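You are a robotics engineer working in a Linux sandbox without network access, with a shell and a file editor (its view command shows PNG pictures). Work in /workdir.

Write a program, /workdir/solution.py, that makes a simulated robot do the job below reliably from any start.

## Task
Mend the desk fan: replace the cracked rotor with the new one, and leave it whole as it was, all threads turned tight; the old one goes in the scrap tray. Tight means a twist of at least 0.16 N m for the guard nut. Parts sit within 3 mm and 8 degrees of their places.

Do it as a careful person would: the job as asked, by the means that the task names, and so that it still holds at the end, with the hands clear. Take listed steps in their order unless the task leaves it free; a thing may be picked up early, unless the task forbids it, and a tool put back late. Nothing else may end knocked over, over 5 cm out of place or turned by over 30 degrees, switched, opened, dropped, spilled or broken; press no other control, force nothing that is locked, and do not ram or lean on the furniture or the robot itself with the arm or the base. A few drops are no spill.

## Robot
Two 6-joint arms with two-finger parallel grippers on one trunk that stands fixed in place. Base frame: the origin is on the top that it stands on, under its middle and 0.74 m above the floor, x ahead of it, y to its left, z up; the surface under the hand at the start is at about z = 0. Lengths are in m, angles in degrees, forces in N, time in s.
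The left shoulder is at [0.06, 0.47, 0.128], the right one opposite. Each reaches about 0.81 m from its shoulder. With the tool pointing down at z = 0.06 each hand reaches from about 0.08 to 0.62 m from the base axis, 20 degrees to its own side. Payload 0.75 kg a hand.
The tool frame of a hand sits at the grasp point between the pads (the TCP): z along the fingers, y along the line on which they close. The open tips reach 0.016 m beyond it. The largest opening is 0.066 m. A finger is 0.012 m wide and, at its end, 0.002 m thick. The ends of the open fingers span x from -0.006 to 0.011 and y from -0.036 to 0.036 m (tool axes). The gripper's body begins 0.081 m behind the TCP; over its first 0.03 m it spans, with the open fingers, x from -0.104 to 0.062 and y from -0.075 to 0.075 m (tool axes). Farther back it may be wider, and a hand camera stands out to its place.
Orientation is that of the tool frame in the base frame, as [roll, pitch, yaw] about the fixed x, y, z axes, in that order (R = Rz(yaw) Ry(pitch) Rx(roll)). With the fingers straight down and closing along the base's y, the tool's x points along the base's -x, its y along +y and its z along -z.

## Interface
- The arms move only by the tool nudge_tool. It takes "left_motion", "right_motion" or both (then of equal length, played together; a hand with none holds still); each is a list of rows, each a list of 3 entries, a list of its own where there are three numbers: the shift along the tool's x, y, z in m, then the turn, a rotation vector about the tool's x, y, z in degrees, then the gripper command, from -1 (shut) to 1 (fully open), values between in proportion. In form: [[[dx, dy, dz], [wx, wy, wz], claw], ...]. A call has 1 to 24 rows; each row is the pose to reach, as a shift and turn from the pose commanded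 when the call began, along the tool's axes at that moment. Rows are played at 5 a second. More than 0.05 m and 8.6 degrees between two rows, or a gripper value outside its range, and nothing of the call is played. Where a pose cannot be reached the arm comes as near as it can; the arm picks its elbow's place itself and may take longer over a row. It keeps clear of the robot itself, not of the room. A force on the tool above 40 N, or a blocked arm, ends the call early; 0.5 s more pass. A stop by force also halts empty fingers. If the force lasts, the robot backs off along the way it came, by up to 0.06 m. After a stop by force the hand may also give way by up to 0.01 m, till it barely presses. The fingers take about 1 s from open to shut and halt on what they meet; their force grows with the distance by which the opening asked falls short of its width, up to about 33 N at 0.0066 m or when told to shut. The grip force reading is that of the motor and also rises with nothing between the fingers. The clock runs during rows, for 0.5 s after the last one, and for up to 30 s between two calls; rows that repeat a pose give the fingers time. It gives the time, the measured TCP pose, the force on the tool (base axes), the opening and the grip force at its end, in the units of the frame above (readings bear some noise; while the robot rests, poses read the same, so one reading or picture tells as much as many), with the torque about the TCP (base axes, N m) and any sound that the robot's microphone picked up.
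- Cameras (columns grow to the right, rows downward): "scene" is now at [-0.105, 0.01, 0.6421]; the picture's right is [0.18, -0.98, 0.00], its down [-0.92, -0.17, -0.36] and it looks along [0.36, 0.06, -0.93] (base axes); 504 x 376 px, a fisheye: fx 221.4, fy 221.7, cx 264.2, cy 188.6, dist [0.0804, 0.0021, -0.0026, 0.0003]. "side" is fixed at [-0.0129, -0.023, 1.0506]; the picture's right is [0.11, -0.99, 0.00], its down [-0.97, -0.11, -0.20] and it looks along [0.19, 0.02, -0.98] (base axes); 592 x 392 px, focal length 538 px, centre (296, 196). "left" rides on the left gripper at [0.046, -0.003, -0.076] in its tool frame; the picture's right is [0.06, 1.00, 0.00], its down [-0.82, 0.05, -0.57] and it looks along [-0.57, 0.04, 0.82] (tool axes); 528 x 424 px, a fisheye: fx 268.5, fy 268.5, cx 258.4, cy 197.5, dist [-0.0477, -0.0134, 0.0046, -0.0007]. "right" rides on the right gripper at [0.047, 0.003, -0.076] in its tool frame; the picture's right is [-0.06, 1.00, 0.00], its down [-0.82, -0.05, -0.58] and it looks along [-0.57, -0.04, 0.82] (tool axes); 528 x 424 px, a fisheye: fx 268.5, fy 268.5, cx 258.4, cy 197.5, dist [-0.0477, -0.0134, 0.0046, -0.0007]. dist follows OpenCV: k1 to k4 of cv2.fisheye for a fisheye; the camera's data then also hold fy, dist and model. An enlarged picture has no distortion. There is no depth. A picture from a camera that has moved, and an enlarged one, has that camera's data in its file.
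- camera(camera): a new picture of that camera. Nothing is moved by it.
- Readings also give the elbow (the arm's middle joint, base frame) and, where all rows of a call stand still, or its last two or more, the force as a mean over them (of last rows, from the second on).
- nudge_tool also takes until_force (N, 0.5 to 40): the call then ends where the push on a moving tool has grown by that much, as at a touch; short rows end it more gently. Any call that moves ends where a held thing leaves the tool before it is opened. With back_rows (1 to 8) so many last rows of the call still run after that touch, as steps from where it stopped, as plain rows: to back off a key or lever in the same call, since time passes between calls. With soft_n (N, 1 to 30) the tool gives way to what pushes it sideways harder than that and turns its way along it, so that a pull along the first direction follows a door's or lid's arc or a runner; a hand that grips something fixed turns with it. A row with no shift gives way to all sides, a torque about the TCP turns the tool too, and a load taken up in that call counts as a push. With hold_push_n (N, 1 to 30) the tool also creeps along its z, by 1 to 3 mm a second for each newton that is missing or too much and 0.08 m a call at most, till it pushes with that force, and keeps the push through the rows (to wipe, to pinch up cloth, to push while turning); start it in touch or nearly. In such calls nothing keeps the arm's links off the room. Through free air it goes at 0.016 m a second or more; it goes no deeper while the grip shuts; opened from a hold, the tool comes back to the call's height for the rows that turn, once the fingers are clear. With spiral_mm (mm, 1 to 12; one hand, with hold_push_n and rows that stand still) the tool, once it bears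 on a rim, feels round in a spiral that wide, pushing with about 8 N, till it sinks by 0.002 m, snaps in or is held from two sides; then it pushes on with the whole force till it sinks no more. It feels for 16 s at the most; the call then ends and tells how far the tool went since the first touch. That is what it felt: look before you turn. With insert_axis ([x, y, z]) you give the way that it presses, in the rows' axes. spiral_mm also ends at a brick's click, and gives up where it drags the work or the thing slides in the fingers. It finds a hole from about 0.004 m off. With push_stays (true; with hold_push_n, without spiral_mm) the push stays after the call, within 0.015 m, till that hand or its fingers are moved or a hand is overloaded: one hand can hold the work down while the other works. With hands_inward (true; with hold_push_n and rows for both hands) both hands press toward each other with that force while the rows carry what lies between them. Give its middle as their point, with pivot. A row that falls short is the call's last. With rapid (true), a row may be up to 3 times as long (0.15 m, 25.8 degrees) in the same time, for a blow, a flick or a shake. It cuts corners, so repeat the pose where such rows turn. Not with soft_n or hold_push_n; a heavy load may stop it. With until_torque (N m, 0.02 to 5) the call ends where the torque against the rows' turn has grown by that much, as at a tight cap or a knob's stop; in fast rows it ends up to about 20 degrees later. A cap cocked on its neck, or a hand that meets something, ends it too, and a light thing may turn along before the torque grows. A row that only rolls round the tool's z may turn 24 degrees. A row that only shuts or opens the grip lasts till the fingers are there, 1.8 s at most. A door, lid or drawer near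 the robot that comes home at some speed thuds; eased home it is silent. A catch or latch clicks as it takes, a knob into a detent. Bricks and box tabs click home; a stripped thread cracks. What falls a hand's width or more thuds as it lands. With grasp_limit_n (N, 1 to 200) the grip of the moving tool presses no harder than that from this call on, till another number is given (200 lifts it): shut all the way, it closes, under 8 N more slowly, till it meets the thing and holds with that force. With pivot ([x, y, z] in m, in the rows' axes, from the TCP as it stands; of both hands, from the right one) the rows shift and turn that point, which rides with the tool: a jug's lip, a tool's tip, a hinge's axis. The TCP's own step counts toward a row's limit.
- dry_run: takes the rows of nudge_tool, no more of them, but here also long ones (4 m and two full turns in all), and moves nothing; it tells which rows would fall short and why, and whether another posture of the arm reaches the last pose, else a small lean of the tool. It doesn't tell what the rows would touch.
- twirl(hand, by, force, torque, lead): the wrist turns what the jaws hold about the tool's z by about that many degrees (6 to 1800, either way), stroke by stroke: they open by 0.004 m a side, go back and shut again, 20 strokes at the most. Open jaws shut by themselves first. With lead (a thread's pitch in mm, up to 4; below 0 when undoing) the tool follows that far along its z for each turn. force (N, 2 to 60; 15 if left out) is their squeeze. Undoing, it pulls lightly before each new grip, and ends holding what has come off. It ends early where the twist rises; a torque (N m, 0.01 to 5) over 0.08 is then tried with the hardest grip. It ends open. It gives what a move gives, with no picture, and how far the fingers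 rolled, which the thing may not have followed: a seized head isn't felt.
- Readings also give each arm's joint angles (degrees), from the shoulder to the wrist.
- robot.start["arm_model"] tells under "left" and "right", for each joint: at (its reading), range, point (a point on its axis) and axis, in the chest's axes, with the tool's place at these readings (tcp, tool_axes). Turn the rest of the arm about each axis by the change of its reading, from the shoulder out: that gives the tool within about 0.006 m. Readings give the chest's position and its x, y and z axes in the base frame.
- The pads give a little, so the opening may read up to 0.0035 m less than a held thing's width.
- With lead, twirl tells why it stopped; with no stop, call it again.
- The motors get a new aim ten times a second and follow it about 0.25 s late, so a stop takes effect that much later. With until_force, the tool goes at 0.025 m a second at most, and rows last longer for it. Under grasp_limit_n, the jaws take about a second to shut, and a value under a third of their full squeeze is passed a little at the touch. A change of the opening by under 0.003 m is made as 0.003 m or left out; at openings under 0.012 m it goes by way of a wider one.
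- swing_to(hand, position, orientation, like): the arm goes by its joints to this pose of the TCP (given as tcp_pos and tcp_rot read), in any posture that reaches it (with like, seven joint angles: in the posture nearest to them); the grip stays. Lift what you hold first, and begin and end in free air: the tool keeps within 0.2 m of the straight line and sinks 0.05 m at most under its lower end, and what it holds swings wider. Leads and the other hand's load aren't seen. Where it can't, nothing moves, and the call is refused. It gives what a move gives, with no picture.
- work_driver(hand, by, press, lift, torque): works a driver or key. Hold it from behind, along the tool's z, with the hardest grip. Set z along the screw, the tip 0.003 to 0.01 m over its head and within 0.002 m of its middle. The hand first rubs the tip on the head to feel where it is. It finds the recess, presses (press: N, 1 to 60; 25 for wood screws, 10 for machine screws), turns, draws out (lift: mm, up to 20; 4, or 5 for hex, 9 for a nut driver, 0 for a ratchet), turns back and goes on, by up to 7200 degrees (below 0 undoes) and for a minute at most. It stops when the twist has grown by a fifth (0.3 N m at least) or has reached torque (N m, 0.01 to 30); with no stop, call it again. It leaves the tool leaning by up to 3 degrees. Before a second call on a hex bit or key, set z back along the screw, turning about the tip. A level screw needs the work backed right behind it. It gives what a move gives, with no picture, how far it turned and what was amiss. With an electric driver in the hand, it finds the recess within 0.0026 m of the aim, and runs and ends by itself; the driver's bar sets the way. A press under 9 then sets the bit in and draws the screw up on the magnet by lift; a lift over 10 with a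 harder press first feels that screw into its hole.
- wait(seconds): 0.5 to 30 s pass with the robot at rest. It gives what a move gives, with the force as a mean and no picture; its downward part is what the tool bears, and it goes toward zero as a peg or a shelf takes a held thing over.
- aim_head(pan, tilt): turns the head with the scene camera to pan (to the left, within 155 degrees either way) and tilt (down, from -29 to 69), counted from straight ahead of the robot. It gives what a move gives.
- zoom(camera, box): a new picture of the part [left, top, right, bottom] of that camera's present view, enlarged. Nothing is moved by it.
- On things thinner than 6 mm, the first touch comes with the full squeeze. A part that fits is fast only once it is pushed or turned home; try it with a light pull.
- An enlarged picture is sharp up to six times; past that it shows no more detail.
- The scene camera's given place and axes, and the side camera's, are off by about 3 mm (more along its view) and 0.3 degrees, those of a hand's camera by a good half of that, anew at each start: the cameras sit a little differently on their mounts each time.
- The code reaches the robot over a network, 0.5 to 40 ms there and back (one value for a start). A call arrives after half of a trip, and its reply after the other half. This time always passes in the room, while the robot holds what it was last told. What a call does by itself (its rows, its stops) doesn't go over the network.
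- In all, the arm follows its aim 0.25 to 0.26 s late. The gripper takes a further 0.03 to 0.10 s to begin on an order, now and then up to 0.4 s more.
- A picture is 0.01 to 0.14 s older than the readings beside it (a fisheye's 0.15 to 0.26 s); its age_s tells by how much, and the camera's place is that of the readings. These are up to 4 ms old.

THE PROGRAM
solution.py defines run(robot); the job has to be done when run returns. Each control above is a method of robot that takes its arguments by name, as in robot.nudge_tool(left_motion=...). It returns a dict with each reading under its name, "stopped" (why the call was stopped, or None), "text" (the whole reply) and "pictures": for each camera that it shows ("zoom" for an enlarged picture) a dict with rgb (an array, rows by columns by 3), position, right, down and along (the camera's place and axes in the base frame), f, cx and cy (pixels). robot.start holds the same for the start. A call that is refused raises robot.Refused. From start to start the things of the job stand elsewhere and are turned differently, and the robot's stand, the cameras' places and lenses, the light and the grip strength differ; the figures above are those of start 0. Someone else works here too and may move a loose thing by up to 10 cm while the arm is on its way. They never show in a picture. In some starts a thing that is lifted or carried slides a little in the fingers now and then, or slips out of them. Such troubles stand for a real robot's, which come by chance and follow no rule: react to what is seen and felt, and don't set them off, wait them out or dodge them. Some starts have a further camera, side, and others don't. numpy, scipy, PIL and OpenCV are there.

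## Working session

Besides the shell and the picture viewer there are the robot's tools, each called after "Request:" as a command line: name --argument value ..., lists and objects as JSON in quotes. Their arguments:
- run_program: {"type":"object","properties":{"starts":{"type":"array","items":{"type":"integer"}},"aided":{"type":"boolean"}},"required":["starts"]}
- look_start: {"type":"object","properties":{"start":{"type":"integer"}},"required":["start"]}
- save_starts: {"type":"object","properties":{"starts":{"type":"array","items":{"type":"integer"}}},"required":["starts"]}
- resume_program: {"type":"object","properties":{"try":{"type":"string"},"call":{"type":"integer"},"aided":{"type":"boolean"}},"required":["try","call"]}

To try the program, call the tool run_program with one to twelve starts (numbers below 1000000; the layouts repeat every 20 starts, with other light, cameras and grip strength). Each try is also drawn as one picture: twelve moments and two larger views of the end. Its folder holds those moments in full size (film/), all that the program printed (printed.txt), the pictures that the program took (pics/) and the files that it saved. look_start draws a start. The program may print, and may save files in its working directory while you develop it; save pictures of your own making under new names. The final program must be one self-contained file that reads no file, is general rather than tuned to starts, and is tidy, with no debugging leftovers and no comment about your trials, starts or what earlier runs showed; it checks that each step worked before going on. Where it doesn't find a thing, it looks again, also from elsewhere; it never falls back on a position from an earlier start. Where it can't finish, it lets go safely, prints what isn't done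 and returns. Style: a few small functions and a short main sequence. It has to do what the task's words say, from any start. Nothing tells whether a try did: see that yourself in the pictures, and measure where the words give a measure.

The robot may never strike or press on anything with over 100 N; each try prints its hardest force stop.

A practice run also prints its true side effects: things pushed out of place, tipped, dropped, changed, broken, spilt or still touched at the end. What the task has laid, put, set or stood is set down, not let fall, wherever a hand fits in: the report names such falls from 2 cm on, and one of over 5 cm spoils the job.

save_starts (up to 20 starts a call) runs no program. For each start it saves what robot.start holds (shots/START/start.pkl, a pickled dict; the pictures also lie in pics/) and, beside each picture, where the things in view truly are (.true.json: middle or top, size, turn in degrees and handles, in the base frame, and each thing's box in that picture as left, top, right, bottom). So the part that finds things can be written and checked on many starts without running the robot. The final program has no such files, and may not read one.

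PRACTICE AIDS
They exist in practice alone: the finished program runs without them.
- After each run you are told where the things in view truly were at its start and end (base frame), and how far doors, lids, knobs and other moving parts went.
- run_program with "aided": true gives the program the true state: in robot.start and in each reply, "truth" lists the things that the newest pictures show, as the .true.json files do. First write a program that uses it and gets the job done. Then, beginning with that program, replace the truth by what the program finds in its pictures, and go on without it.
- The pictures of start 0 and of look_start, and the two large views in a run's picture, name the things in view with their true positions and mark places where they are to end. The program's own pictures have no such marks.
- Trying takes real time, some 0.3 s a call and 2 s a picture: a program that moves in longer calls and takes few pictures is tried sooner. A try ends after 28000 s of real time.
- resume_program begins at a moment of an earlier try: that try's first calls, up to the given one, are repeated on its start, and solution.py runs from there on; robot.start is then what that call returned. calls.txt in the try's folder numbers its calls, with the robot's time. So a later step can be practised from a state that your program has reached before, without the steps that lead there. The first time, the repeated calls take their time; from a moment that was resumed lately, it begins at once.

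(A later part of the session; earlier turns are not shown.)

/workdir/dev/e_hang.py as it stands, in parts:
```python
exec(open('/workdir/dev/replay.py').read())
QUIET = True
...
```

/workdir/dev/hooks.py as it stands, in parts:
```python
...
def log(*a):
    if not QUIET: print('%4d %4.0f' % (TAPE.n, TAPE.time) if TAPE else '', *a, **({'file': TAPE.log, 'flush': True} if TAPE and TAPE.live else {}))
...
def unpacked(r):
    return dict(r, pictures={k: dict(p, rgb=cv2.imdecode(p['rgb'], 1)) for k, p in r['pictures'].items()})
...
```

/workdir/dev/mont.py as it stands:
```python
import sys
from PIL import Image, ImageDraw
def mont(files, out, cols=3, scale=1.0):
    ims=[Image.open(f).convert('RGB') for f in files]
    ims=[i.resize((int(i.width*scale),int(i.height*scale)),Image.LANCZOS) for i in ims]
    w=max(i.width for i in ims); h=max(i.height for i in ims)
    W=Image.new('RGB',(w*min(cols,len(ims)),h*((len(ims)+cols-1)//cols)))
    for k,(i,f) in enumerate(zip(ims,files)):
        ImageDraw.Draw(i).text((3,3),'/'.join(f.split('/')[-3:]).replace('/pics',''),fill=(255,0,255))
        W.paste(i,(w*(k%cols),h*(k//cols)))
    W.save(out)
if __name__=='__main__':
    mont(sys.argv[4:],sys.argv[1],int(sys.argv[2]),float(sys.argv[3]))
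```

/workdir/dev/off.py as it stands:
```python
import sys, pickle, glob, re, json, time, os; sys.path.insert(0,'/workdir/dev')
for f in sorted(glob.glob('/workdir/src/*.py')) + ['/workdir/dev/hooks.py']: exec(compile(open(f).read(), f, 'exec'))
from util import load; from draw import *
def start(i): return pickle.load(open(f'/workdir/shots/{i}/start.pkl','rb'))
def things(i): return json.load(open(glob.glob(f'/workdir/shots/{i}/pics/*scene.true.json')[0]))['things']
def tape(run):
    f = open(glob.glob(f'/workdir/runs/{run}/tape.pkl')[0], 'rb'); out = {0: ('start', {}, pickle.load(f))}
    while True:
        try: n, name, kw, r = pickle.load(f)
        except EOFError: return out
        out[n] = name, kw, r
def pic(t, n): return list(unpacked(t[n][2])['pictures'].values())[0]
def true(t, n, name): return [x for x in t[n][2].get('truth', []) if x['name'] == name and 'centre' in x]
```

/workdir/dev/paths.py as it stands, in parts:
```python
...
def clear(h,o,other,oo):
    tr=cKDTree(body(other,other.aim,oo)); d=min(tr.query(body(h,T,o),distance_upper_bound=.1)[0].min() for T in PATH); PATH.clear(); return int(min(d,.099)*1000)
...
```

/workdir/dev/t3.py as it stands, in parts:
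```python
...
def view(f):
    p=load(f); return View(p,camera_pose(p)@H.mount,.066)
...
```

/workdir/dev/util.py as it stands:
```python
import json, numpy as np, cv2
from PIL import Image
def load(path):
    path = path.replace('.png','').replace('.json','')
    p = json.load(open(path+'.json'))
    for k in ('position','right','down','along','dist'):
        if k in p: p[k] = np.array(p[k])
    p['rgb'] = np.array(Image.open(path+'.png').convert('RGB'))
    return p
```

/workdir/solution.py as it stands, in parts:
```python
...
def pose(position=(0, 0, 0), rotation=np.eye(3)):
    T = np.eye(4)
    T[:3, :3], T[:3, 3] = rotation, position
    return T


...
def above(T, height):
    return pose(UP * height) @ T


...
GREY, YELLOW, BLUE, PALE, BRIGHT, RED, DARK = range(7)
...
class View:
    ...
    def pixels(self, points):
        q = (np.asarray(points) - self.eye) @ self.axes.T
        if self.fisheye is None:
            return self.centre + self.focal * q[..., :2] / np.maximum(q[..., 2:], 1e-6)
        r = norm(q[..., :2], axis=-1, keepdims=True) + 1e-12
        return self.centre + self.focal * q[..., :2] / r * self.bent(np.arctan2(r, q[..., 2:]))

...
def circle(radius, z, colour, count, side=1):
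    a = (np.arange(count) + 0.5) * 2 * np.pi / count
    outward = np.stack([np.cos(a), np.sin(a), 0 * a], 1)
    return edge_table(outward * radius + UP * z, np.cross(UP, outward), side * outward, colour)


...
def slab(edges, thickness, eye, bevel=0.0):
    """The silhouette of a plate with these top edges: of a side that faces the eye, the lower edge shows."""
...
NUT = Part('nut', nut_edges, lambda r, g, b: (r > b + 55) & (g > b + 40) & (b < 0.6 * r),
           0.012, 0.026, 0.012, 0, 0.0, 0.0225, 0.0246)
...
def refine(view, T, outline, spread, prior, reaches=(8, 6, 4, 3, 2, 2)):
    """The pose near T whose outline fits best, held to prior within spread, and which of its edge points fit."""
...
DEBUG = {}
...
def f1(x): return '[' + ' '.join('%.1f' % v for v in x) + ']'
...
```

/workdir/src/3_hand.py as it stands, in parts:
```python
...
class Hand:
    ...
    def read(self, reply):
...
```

```bash
cd /workdir; python3 dev/mont.py tmp_m.png 2 1 runs/051_start1/fits/0601_fan.jpg runs/051_start1/fits/0601_nut.jpg runs/051_start1/fits/0590_fan.jpg runs/051_start1/fits/0481_fan.jpg; python3 -c "
import cv2; im=cv2.imread('/workdir/tmp_m.png'); print(im.shape); h,w=im.shape[0]//2,im.shape[1]//2
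import numpy as np
c=[im[i*h:i*h+560, j*w:(j+1)*w] for i in (0,1) for j in (0,1)]
cv2.imwrite('/workdir/tmp_m.png', np.vstack([np.hstack(c[:2]),np.hstack(c[2:])]))"
```

```text
(1696, 2112, 3)
```

View /workdir/tmp_m.png

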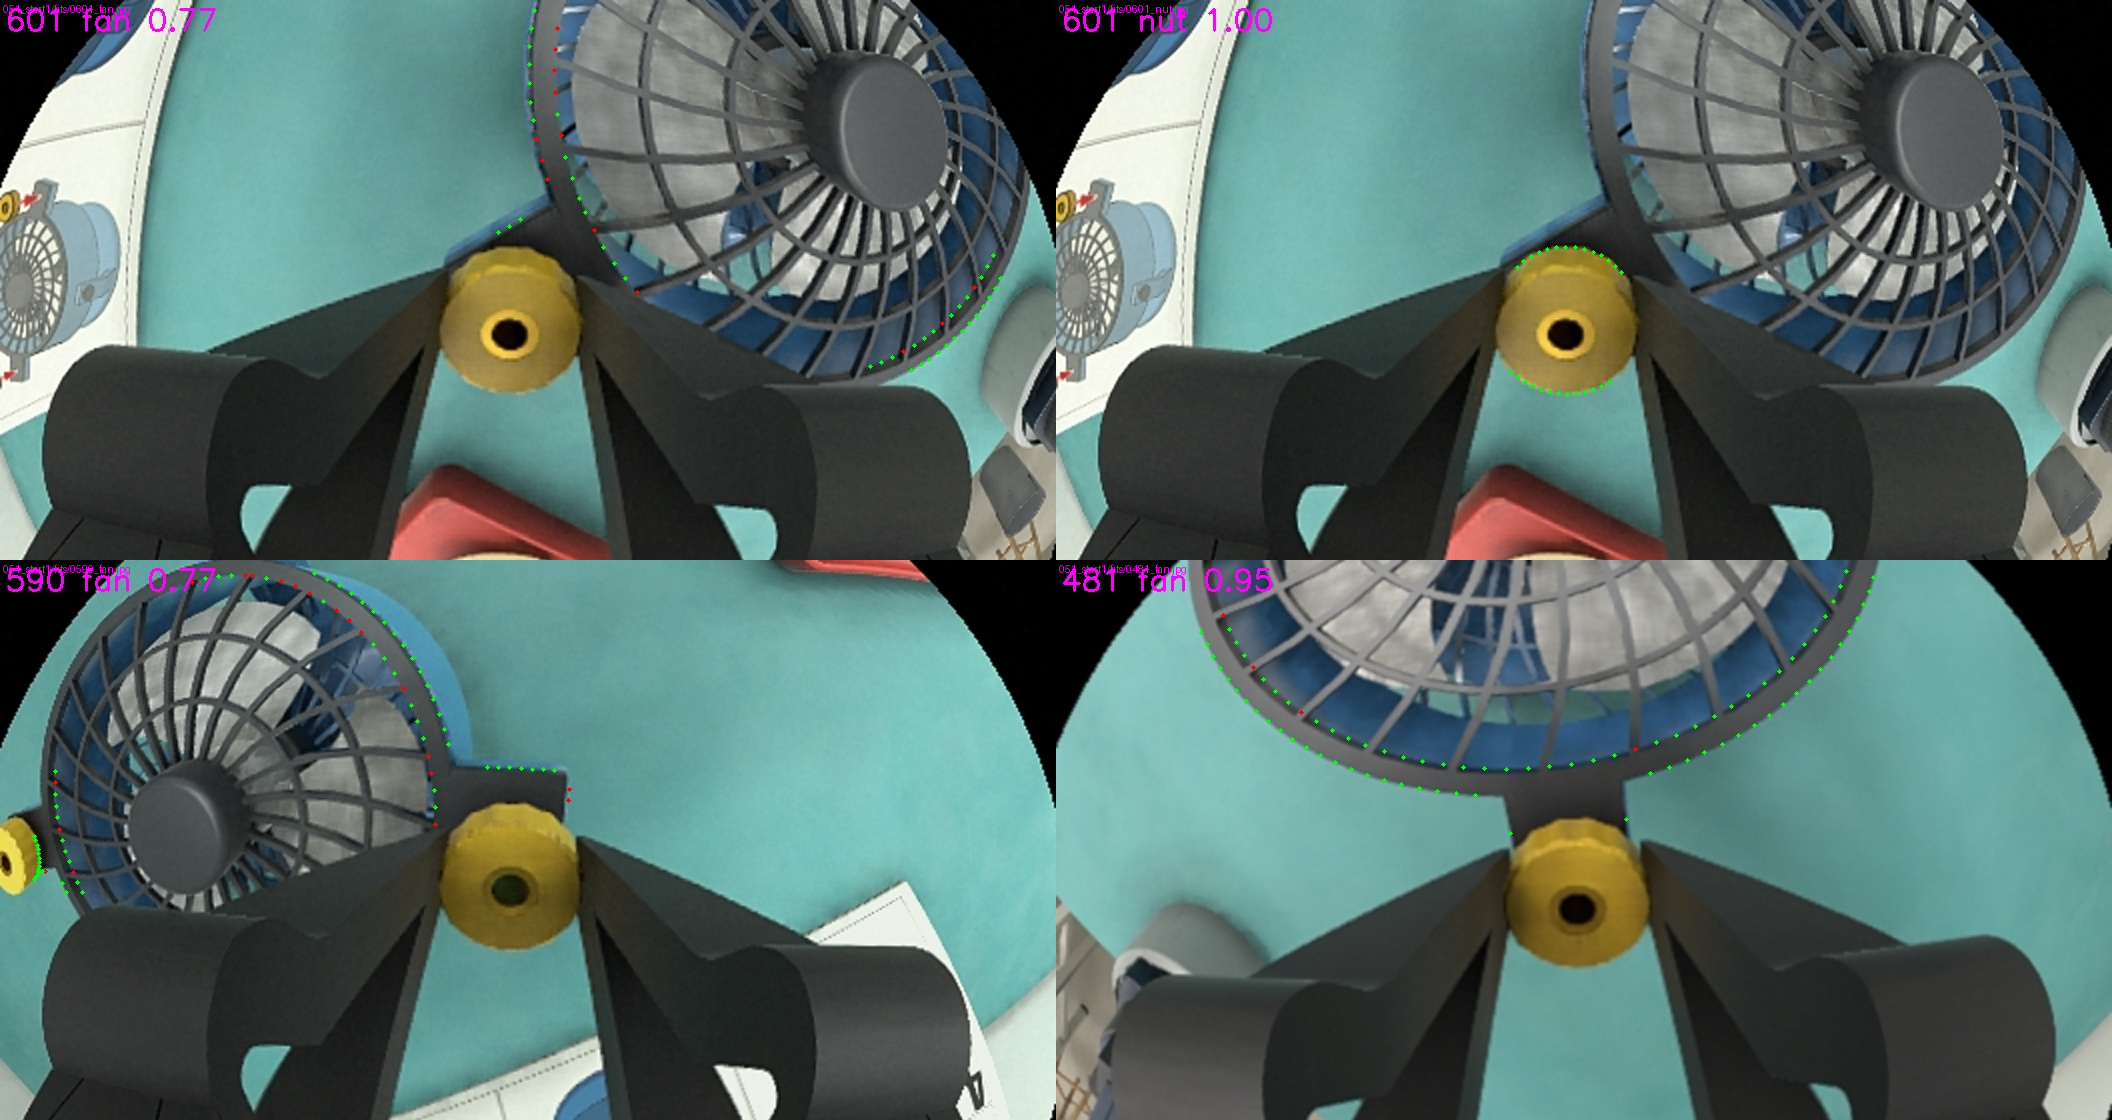

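```bash
cd /workdir; cat > dev/e_studpic.py <<'EOF'
exec(open('/workdir/dev/off.py').read())
def pics(run, ns):
    f = open(f'/workdir/runs/{run}/tape.pkl', 'rb'); pickle.load(f)
    while True:
        try: n, name, kw, r = pickle.load(f)
        except EOFError: return
        if n in ns: yield n, list(unpacked(r)['pictures'].values())[0]
if __name__ == '__main__':
    rows = []
    for run in ('051_start1', '051_start0', '051_start6', '051_start17', '051_start10', '051_start2'):
        L = open(f'/workdir/runs/{run}/log.txt').read().split('==== step 6')[1].split('\n'); ns = []
        for a, b, c in zip(L, L[1:], L[2:]):
            if 'fit nut' in a and 'fit fan' in b and a.split()[0] == b.split()[0]: ns.append((int(a.split()[0]), float(a.split('at [')[1].split(']')[0].split()[2])))
        ns = [n for n, z in ns if z > 123][:5]
        row = [cv2.resize(p['rgb'][60:180, 195:315], None, fx=3, fy=3, interpolation=cv2.INTER_CUBIC) for n, p in pics(run, ns)]
        rows.append(np.hstack((row + [row[0] * 0] * 5)[:5]))
    cv2.imwrite('/workdir/tmp_m.png', np.vstack(rows[:4])[..., ::-1])
EOF
timeout 200 python3 dev/e_studpic.py
```

```text
(no output)
```

View /workdir/tmp_m.png

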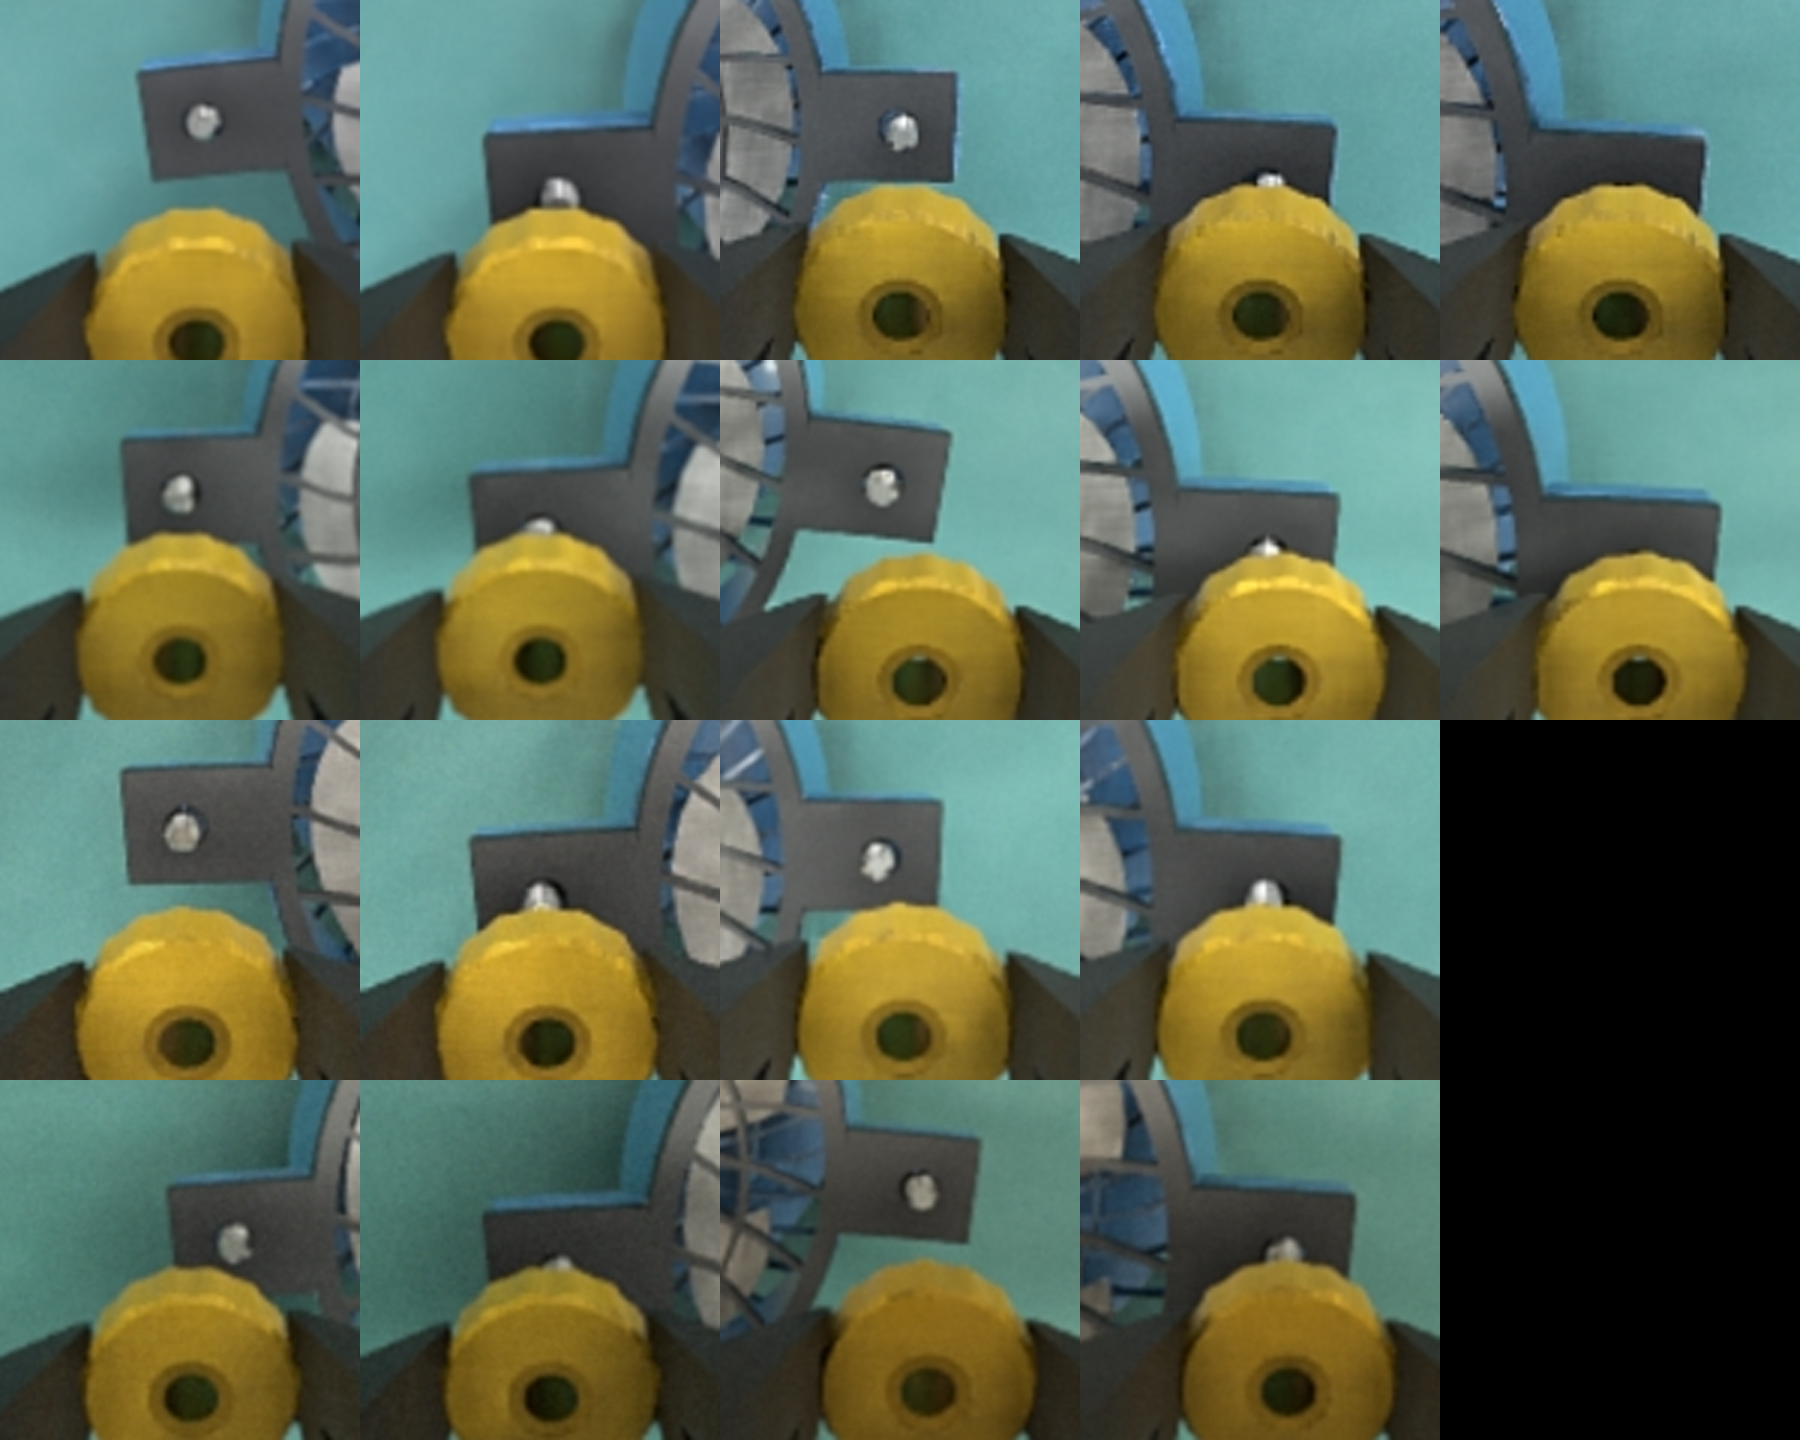

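```bash
cd /workdir; cat > dev/replay.py <<'EOF'
"""replay(run, step, stop): runs that try's own solution.py on its tape from a step on; gives the fit calls (n, view, part, guess, args, T, q, truth) that keep(n) wants."""
exec(open('/workdir/dev/off.py').read())
def replay(run, step=0, stop=99, keep=lambda n: True):
    ns = {'__name__': 'old', 'print': lambda *a, **k: None}; calls = []
    exec(compile(open(f'/workdir/runs/{run}/solution.py').read(), 'old', 'exec'), ns)
    file = open(f'/workdir/runs/{run}/tape.pkl', 'rb'); first = pickle.load(file)
    class Fake:
        live = False; time = 0; truth = []; aided = 'truth' in first
        class Refused(Exception): pass
        def __init__(s): s.start = unpacked(first); s.n = 0
        def __getattr__(s, name):
            def call(**kw):
                s.n += 1
                try:
                    while True:
                        n, nm, _, r = pickle.load(file)
                        if n == s.n: break
                except EOFError: raise SystemExit
                if nm != name: raise SystemExit
                r = unpacked(r)
                if r['pictures']: s.truth = r.get('truth') or []
                return r
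            return call
    ns['TAPE'] = f = Fake(); ns['QUIET'] = True; ns['log_fit'] = lambda *a: None; ns['STOP_AT'] = stop
    if step: ns['RESUME'] = run, step
    old = ns['fit']
    def fit(view, part, guess, *a, **k):
        T, q = old(view, part, guess, *a, **k)
        if keep(f.n): calls.append((f.n, view, part, guess, a, T, q, f.truth))
        return T, q
    ns['fit'] = fit
    try: ns['_run'](f)
    except (SystemExit, ns['Trouble']): pass
    return calls
EOF
cat > dev/e_land.py <<'EOF'
exec(open('/workdir/dev/replay.py').read())
QUIET = True
def stud(r, h): return NUT._replace(name='stud', edges=lambda eye: slab(circle(r, h, BRIGHT, 24), h, eye))
ims = []
for run in sys.argv[1:]:
    L = open(f'/workdir/runs/{run}/log.txt').read().split('==== step 6')
    if len(L) < 2: continue
    L = L[1].split('\n'); ns = {}; tops = []
    for a, b in zip(L, L[1:]):
        if 'misfit' in a and 'd nut' in b: ns[int(a.split()[0])] = b.split("'d nut'")[1]
        if 'fit nut' in a and 'fit fan' in b and a.split()[0] == b.split()[0] and float(a.split('at [')[1].split(']')[0].split()[2]) > 145: tops.append(int(a.split()[0]))
    calls = replay(run, 6, 8, lambda n: n in ns or n in tops)
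    for n in sorted([*ns, *tops]):
        c = [x for x in calls if x[0] == n]; nut = c[-2][5]; _, view, part, guess, a, T, q, truth = c[-1]; R = inv(view.tool)[:3, :3]
        if n in tops:
            out = []; play_ = []
            for r, h in ((.0025, .008), (.0025, .006), (.0028, .007)):
                S, qs = fit(view, stud(r, h), T, .002, 0, .0001, .1); play_.append((inv(T) @ S)[:3, 3] * [1, 1, 0]); out.append('%s q %.2f' % (f1(R[:2] @ (S - T)[:3, 3] * 1000), qs))
                if h == .007:
                    DEBUG.clear(); refine(view, S, stud(r, h).edges, [.0001] * 3 + [.1] * 3, S, (2,)); u, v = view.pixels(S[:3, 3]).astype(int)
                    im = cv2.resize(np.clip(view.rgb[v - 15:v + 15, u - 15:u + 15], 0, 255).astype(np.uint8), None, fx=8, fy=8, interpolation=cv2.INTER_CUBIC)
                    for p in DEBUG['uv']: cv2.circle(im, tuple(((p - [u - 15, v - 15] + .5) * 8).astype(int).tolist()), 1, (255, 0, 0), -1)
                    ims.append(im)
            print(run, n, '   stud', *out, flush=True); continue
        T2, q2 = fit(view, part, above(guess, nut[2, 3] - guess[2, 3] - .0064), .006, 0, .0003, .3)
        print(run, n, 'old', f1(R @ (nut - T)[:3, 3] * 1000), 'z', f1(R[:2] @ (nut - T2)[:3, 3] * 1000), 'stud', *[f1(R[:2] @ (nut - T2 @ pose(p))[:3, 3] * 1000) for p in play_], 'q %.2f/%.2f' % (q, q2), ns[n], flush=True)
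ims += [ims[0] * 0] * (-len(ims) % 7)
cv2.imwrite('/workdir/tmp_m.png', np.vstack([np.hstack(ims[i:i + 7]) for i in range(0, len(ims), 7)])[..., ::-1])
EOF
timeout 560 python3 dev/e_land.py 051_start{1,0,2,6,10,17} 050_start{17,16,5,14,15}
```

```text
051_start1 468    stud [1.4 -0.4] q 1.00 [1.1 -0.5] q 0.96 [1.3 -0.2] q 1.00
051_start1 481 old [-0.0 0.8 -5.6] z [0.2 0.8] stud [0.6 2.2] [0.6 1.9] [0.4 2.1] q 0.95/0.94 , [0.233, -0.07, 0.112], 37.0, 0)]
051_start1 585    stud [0.5 1.2] q 1.00 [0.3 1.1] q 0.96 [0.2 1.1] q 0.96
051_start1 601 old [-1.1 -1.5 -3.2] z [-0.3 -1.7] stud [0.7 -0.9] [0.5 -0.9] [0.4 -0.8] q 0.77/0.61 , [0.339, 0.075, 0.112], 30.0, 0)]
051_start1 611 old [-0.8 -1.6 -3.5] z [-0.1 -1.8] stud [0.9 -1.0] [0.8 -1.0] [0.6 -1.0] q 0.82/0.75 , [0.338, 0.079, 0.112], 34.0, 0)]
051_start1 622 old [-0.8 -1.5 -3.4] z [-0.1 -1.7] stud [0.9 -0.9] [0.7 -0.9] [0.6 -0.9] q 0.80/0.71 , [0.339, 0.084, 0.112], 32.0, 0)]
051_start1 635 old [-0.8 -1.6 -3.6] z [-0.1 -1.7] stud [0.9 -1.0] [0.8 -1.0] [0.6 -0.9] q 0.80/0.74 , [0.339, 0.091, 0.113], 30.0, 0)]
051_start0 531    stud [0.8 -0.2] q 1.00 [0.4 -0.5] q 0.71 [0.7 -0.1] q 1.00
051_start0 542 old [-0.0 0.3 -6.8] z [-0.1 0.3] stud [0.5 0.9] [0.5 0.4] [0.3 0.8] q 0.79/0.75 , [0.176, -0.111, 0.112], 45.0, 0)]
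051_start0 633    stud [0.4 0.0] q 1.00 [-0.1 -0.1] q 0.88 [0.3 0.0] q 1.00
051_start0 644 old [0.1 -0.1 -6.0] z [0.2 -0.1] stud [0.3 -0.5] [0.1 0.0] [0.3 -0.4] q 0.85/0.85 , [0.184, 0.068, 0.112], 51.0, 0)]
051_start2 555    stud [1.1 -0.5] q 0.88 [0.6 -0.4] q 0.71 [1.0 -0.8] q 1.00
051_start2 566 old [-0.2 1.2 -6.8] z [-0.3 1.2] stud [0.8 1.8] [0.3 1.4] [0.9 1.5] q 0.86/0.85 , [0.258, -0.169, 0.112], 32.0, 0)]
051_start2 663    stud [1.4 -0.0] q 0.46 [1.4 0.0] q 0.50 [1.1 -0.2] q 0.46
051_start2 675 old [-0.1 0.8 -6.0] z [0.0 0.8] stud [0.6 -0.5] [0.6 -0.4] [0.3 -0.2] q 0.89/0.89 , [0.284, 0.006, 0.112], 61.0, 0)]
051_start6 497    stud [-0.0 -0.7] q 1.00 [-0.2 -0.7] q 0.83 [-0.3 -0.6] q 1.00
051_start6 511 old [-1.3 0.8 -5.5] z [-1.0 0.8] stud [-0.3 0.9] [-0.2 0.8] [-0.3 0.7] q 0.93/0.93 , [0.209, -0.104, 0.112], 10.0, 0)]
051_start6 524 old [-0.9 -0.4 -5.5] z [-0.7 -0.3] stud [0.0 -0.3] [0.1 -0.4] [-0.0 -0.5] q 0.91/0.93 , [0.204, -0.11, 0.112], 10.0, 0)]
051_start6 618    stud [0.5 -0.2] q 1.00 [0.5 -0.2] q 0.75 [0.2 -0.3] q 0.96
051_start6 637 old [0.7 0.2 -5.3] z [0.9 0.2] stud [1.2 -0.3] [1.3 -0.3] [0.9 -0.1] q 0.84/0.84 , [0.322, 0.023, 0.112], 23.0, 0)]
051_start10 546    stud [1.6 0.4] q 1.00 [1.4 0.5] q 0.96 [1.3 0.5] q 0.88
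051_start10 564 old [0.9 0.2 -5.7] z [1.1 0.3] stud [2.1 1.5] [1.9 1.5] [1.8 1.5] q 0.82/0.80 , [0.342, -0.026, 0.112], 54.0, 0)]
051_start10 660    stud [0.3 1.1] q 0.88 [0.8 0.7] q 0.67 [0.3 0.8] q 0.92
051_start10 671 old [-0.9 -0.6 -5.6] z [-0.7 -0.5] stud [0.4 -0.5] [0.2 -1.0] [0.2 -0.5] q 0.92/0.91 , [0.322, 0.151, 0.112], 74.0, 0)]
051_start17 465    stud [0.9 0.0] q 1.00 [0.5 -0.1] q 0.75 [0.7 0.2] q 1.00
051_start17 479 old [0.2 0.1 -6.2] z [0.2 0.1] stud [0.9 0.6] [0.7 0.2] [0.7 0.6] q 0.77/0.77 , [0.332, -0.135, 0.112], 64.0, 0)]
051_start17 570    stud [0.2 0.8] q 0.96 [-0.1 0.9] q 0.83 [0.1 0.6] q 1.00
051_start17 583 old [-0.3 -0.4 -6.0] z [-0.2 -0.4] stud [0.6 -0.4] [0.6 -0.0] [0.4 -0.3] q 0.90/0.90 , [0.322, 0.043, 0.112], 67.0, 0)]
050_start17 462    stud [0.5 -0.2] q 0.88 [0.1 0.1] q 0.75 [0.4 -0.4] q 1.00
050_start17 477 old [-1.5 0.8 -4.8] z [-1.0 0.8] stud [-0.5 0.8] [-0.9 0.9] [-0.5 0.6] q 0.74/0.75 , [0.342, -0.124, 0.113], 81.0, 6)]
050_start17 485 old [0.9 -0.1 -5.5] z [1.1 -0.1] stud [1.7 -0.0] [1.2 0.1] [1.6 -0.2] q 0.72/0.76 , [0.344, -0.122, 0.113], 82.0, 5)]
050_start17 610    stud [0.8 -0.7] q 1.00 [0.3 -0.8] q 0.75 [0.6 -0.5] q 1.00
050_start17 621 old [-2.0 -0.2 -7.3] z [-2.2 -0.2] stud [-2.8 -1.0] [-3.0 -0.6] [-2.7 -0.9] q 0.93/0.92 , [0.317, 0.055, 0.113], 69.0, 1)]
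050_start17 629 old [-1.8 -0.3 -7.3] z [-2.1 -0.4] stud [-2.6 -1.2] [-2.8 -0.7] [-2.5 -1.1] q 0.92/0.94 , [0.317, 0.055, 0.113], 68.0, 1)]
050_start17 636 old [-1.7 -0.7 -7.3] z [-2.0 -0.7] stud [-2.6 -1.6] [-2.7 -1.1] [-2.4 -1.4] q 0.93/0.93 , [0.317, 0.055, 0.113], 68.0, 1)]
050_start17 643 old [-1.7 -0.3 -7.3] z [-2.0 -0.3] stud [-2.6 -1.1] [-2.7 -0.6] [-2.4 -1.0] q 0.93/0.94 , [0.317, 0.055, 0.113], 68.0, 1)]
050_start17 694    stud [1.2 -0.5] q 1.00 [0.9 -0.4] q 1.00 [1.1 -0.5] q 1.00
050_start17 705 old [0.8 0.6 -6.6] z [0.7 0.6] stud [0.4 -0.6] [0.5 -0.3] [0.3 -0.5] q 0.93/0.93 , [0.317, 0.054, 0.112], 68.0, 0)]
050_start16 523    stud [1.3 0.7] q 0.96 [1.0 0.8] q 0.71 [1.1 0.5] q 1.00
050_start16 536 old [-0.1 -0.1 -6.3] z [-0.1 -0.1] stud [0.9 0.9] [0.7 1.0] [0.8 0.7] q 0.73/0.73 , [0.38, -0.049, 0.113], -95.0, 0)]
050_start16 653    stud [1.2 0.6] q 1.00 [0.7 0.5] q 1.00 [1.0 0.5] q 1.00
050_start16 665 old [-1.9 0.6 -5.4] z [-1.6 0.7] stud [-1.0 -0.4] [-1.0 0.0] [-1.0 -0.2] q 0.94/0.94 , [0.323, 0.113, 0.113], 103.0, 6)]
050_start16 677 old [1.0 -0.8 -5.5] z [1.2 -0.8] stud [1.9 -1.9] [1.8 -1.5] [1.9 -1.7] q 0.93/0.92 , [0.325, 0.111, 0.113], 103.0, 5)]
050_start5 501    stud [1.3 -1.3] q 0.83 [1.0 -1.5] q 0.79 [1.3 -1.0] q 0.92
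050_start5 517 old [-1.3 0.4 -6.0] z [-1.3 0.4] stud [0.6 0.3] [0.5 -0.0] [0.4 0.5] q 0.84/0.84 , [0.352, -0.113, 0.112], 57.0, 0)]
050_start5 641    stud [1.6 -0.0] q 0.75 [1.1 0.2] q 0.67 [1.3 -0.4] q 1.00
050_start5 653 old [-2.1 0.6 -7.4] z [-2.4 0.5] stud [-1.7 -0.9] [-1.8 -0.4] [-2.2 -0.9] q 0.91/0.89 , [0.362, 0.058, 0.113], 70.0, 1)]
050_start5 660 old [0.5 0.9 -6.8] z [0.4 0.9] stud [1.1 -0.6] [1.0 -0.0] [0.6 -0.5] q 0.92/0.90 , [0.362, 0.056, 0.112], 70.0, 0)]
050_start14 564    stud [1.1 0.7] q 0.96 [0.6 0.6] q 0.79 [1.0 0.9] q 1.00
050_start14 575 old [0.6 0.8 -4.9] z [0.9 0.8] stud [0.8 2.1] [0.7 1.6] [0.6 2.1] q 0.89/0.86 , [0.335, -0.049, 0.112], 31.0, 0)]
050_start14 673    stud [0.6 0.0] q 1.00 [0.0 -0.2] q 0.62 [0.4 0.1] q 1.00
050_start14 690 old [-0.1 -0.5 -5.7] z [0.1 -0.5] stud [0.5 -0.9] [-0.0 -0.7] [0.4 -0.7] q 0.84/0.84 , [0.391, 0.124, 0.112], 44.0, 0)]
050_start15 478    stud [1.4 -1.1] q 1.00 [1.2 -0.9] q 1.00 [1.2 -1.0] q 1.00
050_start15 490 old [-1.3 0.4 -4.7] z [-1.0 0.5] stud [0.8 0.5] [0.5 0.5] [0.6 0.4] q 0.79/0.82 , [0.305, -0.172, 0.112], 61.0, 0)]
050_start15 608    stud [0.3 1.3] q 1.00 [0.0 1.4] q 0.88 [0.2 1.1] q 0.96
050_start15 621 old [-0.8 -0.9 -6.3] z [-0.7 -0.9] stud [0.6 -0.8] [0.6 -0.5] [0.3 -0.7] q 0.91/0.91 , [0.315, 0.013, 0.112], 65.0, 0)]
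```

View /workdir/tmp_m.png

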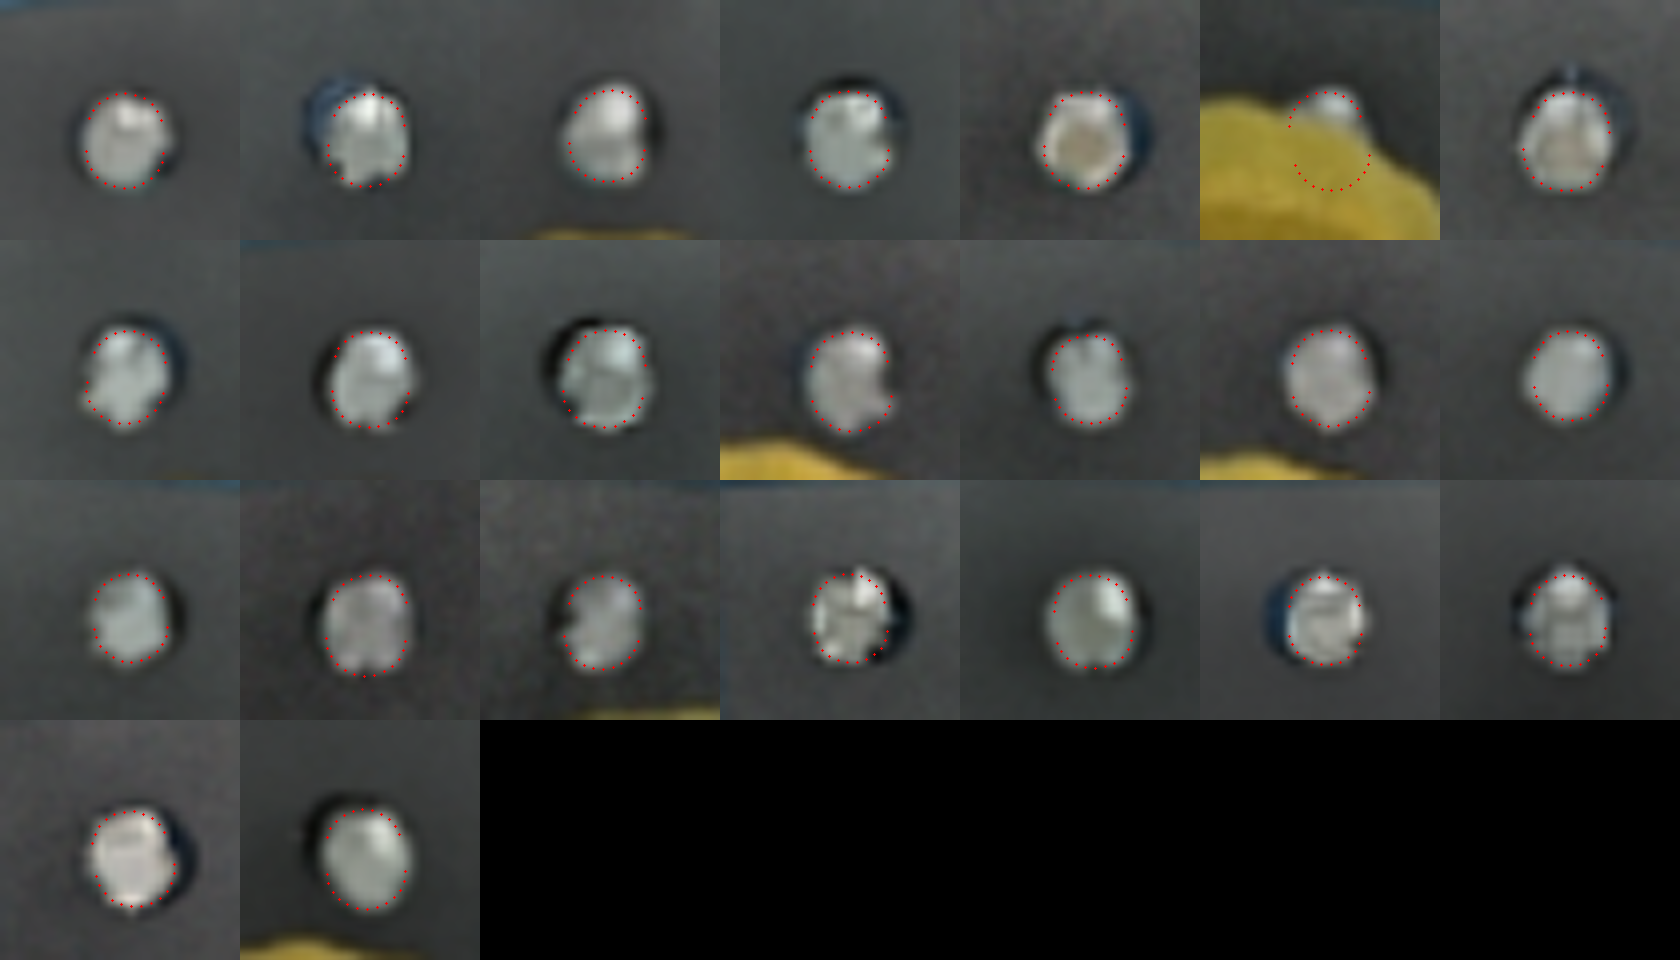

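```bash
cd /workdir; for r in runs/05[01]_start*; do sed -n '/==== step 4/,/==== step 5/p' $r/log.txt | grep "misfit\|heard\|press \|sink" | sed 's/^ *[0-9]* *[0-9]* *//; s/\(sink \[[^]]*\]\) \[[^]]*\] \[.* \([^ ]*\)\]/\1\2/; s/\(press [0-9]*\).*/\1/; s/!! nudge_tool//' | tr '\n' ' ' | sed 's/sink //g' | cut -c1-260; echo; done
```

```text
[0.7] [8.3]-5.1 [4.0]5.2 [3.2]5.7 [1.7]6.3 [4.9]6.4 [0.9]14.6 [0.1]17.2 misfit [0.5 0.6 0.9] [10.3 16.3 17.2] press 3 press 6 press 9  ['heard: snap'] press 12 

[5.5]-0.3 [3.3]-1.5 [1.9]0.7 [3.6]4.4 [3.6]5.9 [3.4]8.8 [0.3]16.1 [0.1] misfit [0.5 0.3 0.6] [ 4.5  7.4 19. ]  ['heard: snap'] press 3 

[2.8]-2.1 [4.4]-1.2 [1.6] [5.3]-0.4 [2.4]5.4 [3.4]8.7 [0.1] [0.1]18.2 misfit [-0.5 0.4 0.9] [ 5.5  9.7 18.2] press 3 press 6  ['heard: snap'] press 9 

[4.3]-2.2 [5.3]-4.9 [1.5] [2.4]6.8 [3.6]5.2 [3.7]5.1 [2.8]8.6 [0.3]11.6 [0.1]19.3 misfit [0.5 -0.0 1.0] [ 4.6  9.6 19.3] press 3 press 6  ['heard: snap'] press 9 

[4.3]3.8 [3.8]-0.2 [4.2]-2.6 [1.8]5.3 [3.9]5.9 [1.7] [0.1]18.5 misfit [-0.3 0.5 0.9] [ 7.4 11.9 18.5] press 3 press 6  ['heard: snap'] press 9 

[4.4]-0.4 [4.3]-0.3 [1.4]0.4 [4.3]6.3 [3.9]5.1 [2.7]11.7 [0.1]18.3 [0.1]20.2 misfit [0.3 0.3 1.0] [ 3.9 11.1 20.2] press 3  ['heard: snap'] press 6 

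[0.5]5.1 [6.4]0.4 [2.0]3.5 [3.4]5.5 [3.6]6.3 [3.7]5.7 [3.1]5.3 [0.9]14.9 [0.1]18.8 misfit [0.5 0.5 1.0] [ 4.1  8.3 18.8] press 3  ['heard: snap'] press 6 

[5.9]-5.6 [4.4]-3.7 [3.3]4.2 [1.4]5.9 [3.5]5.7 [3.3]5.6 [0.4]14.5 [0.5]16.3 misfit [0.6 0.3 1.0] [ 4.4  8.3 16.3] press 3 press 6 press 9  ['heard: snap'] press 12 

[5.6] [1.8]4.4 [2.6]-0.2 [4.2]5.3 [3.8] [3.1]8.3 [0.4]15.5 [0.0]19.3 misfit [0.5 0.2 1.0] [ 3.8  7.9 19.3] press 3 press 6  ['heard: snap'] press 9 

[4.4]3.3 [4.7]2.4 [1.2]6.4 [2.8]5.7 [5.0]6.4 [3.4] [1.1]15.1 [0.1]20.9 misfit [0.6 0.3 0.8] [ 4.8  7.4 20.9] press 3  ['heard: snap'] press 6 

[3.9]5.3 [5.0]0.5 [0.5]2.6 [6.1]6.5 [4.2] [1.4]13.3 [0.2]18.9 misfit [0.1 0.5 0.9] [ 6.9 12.2 18.9] press 3  ['heard: snap'] press 6 
```

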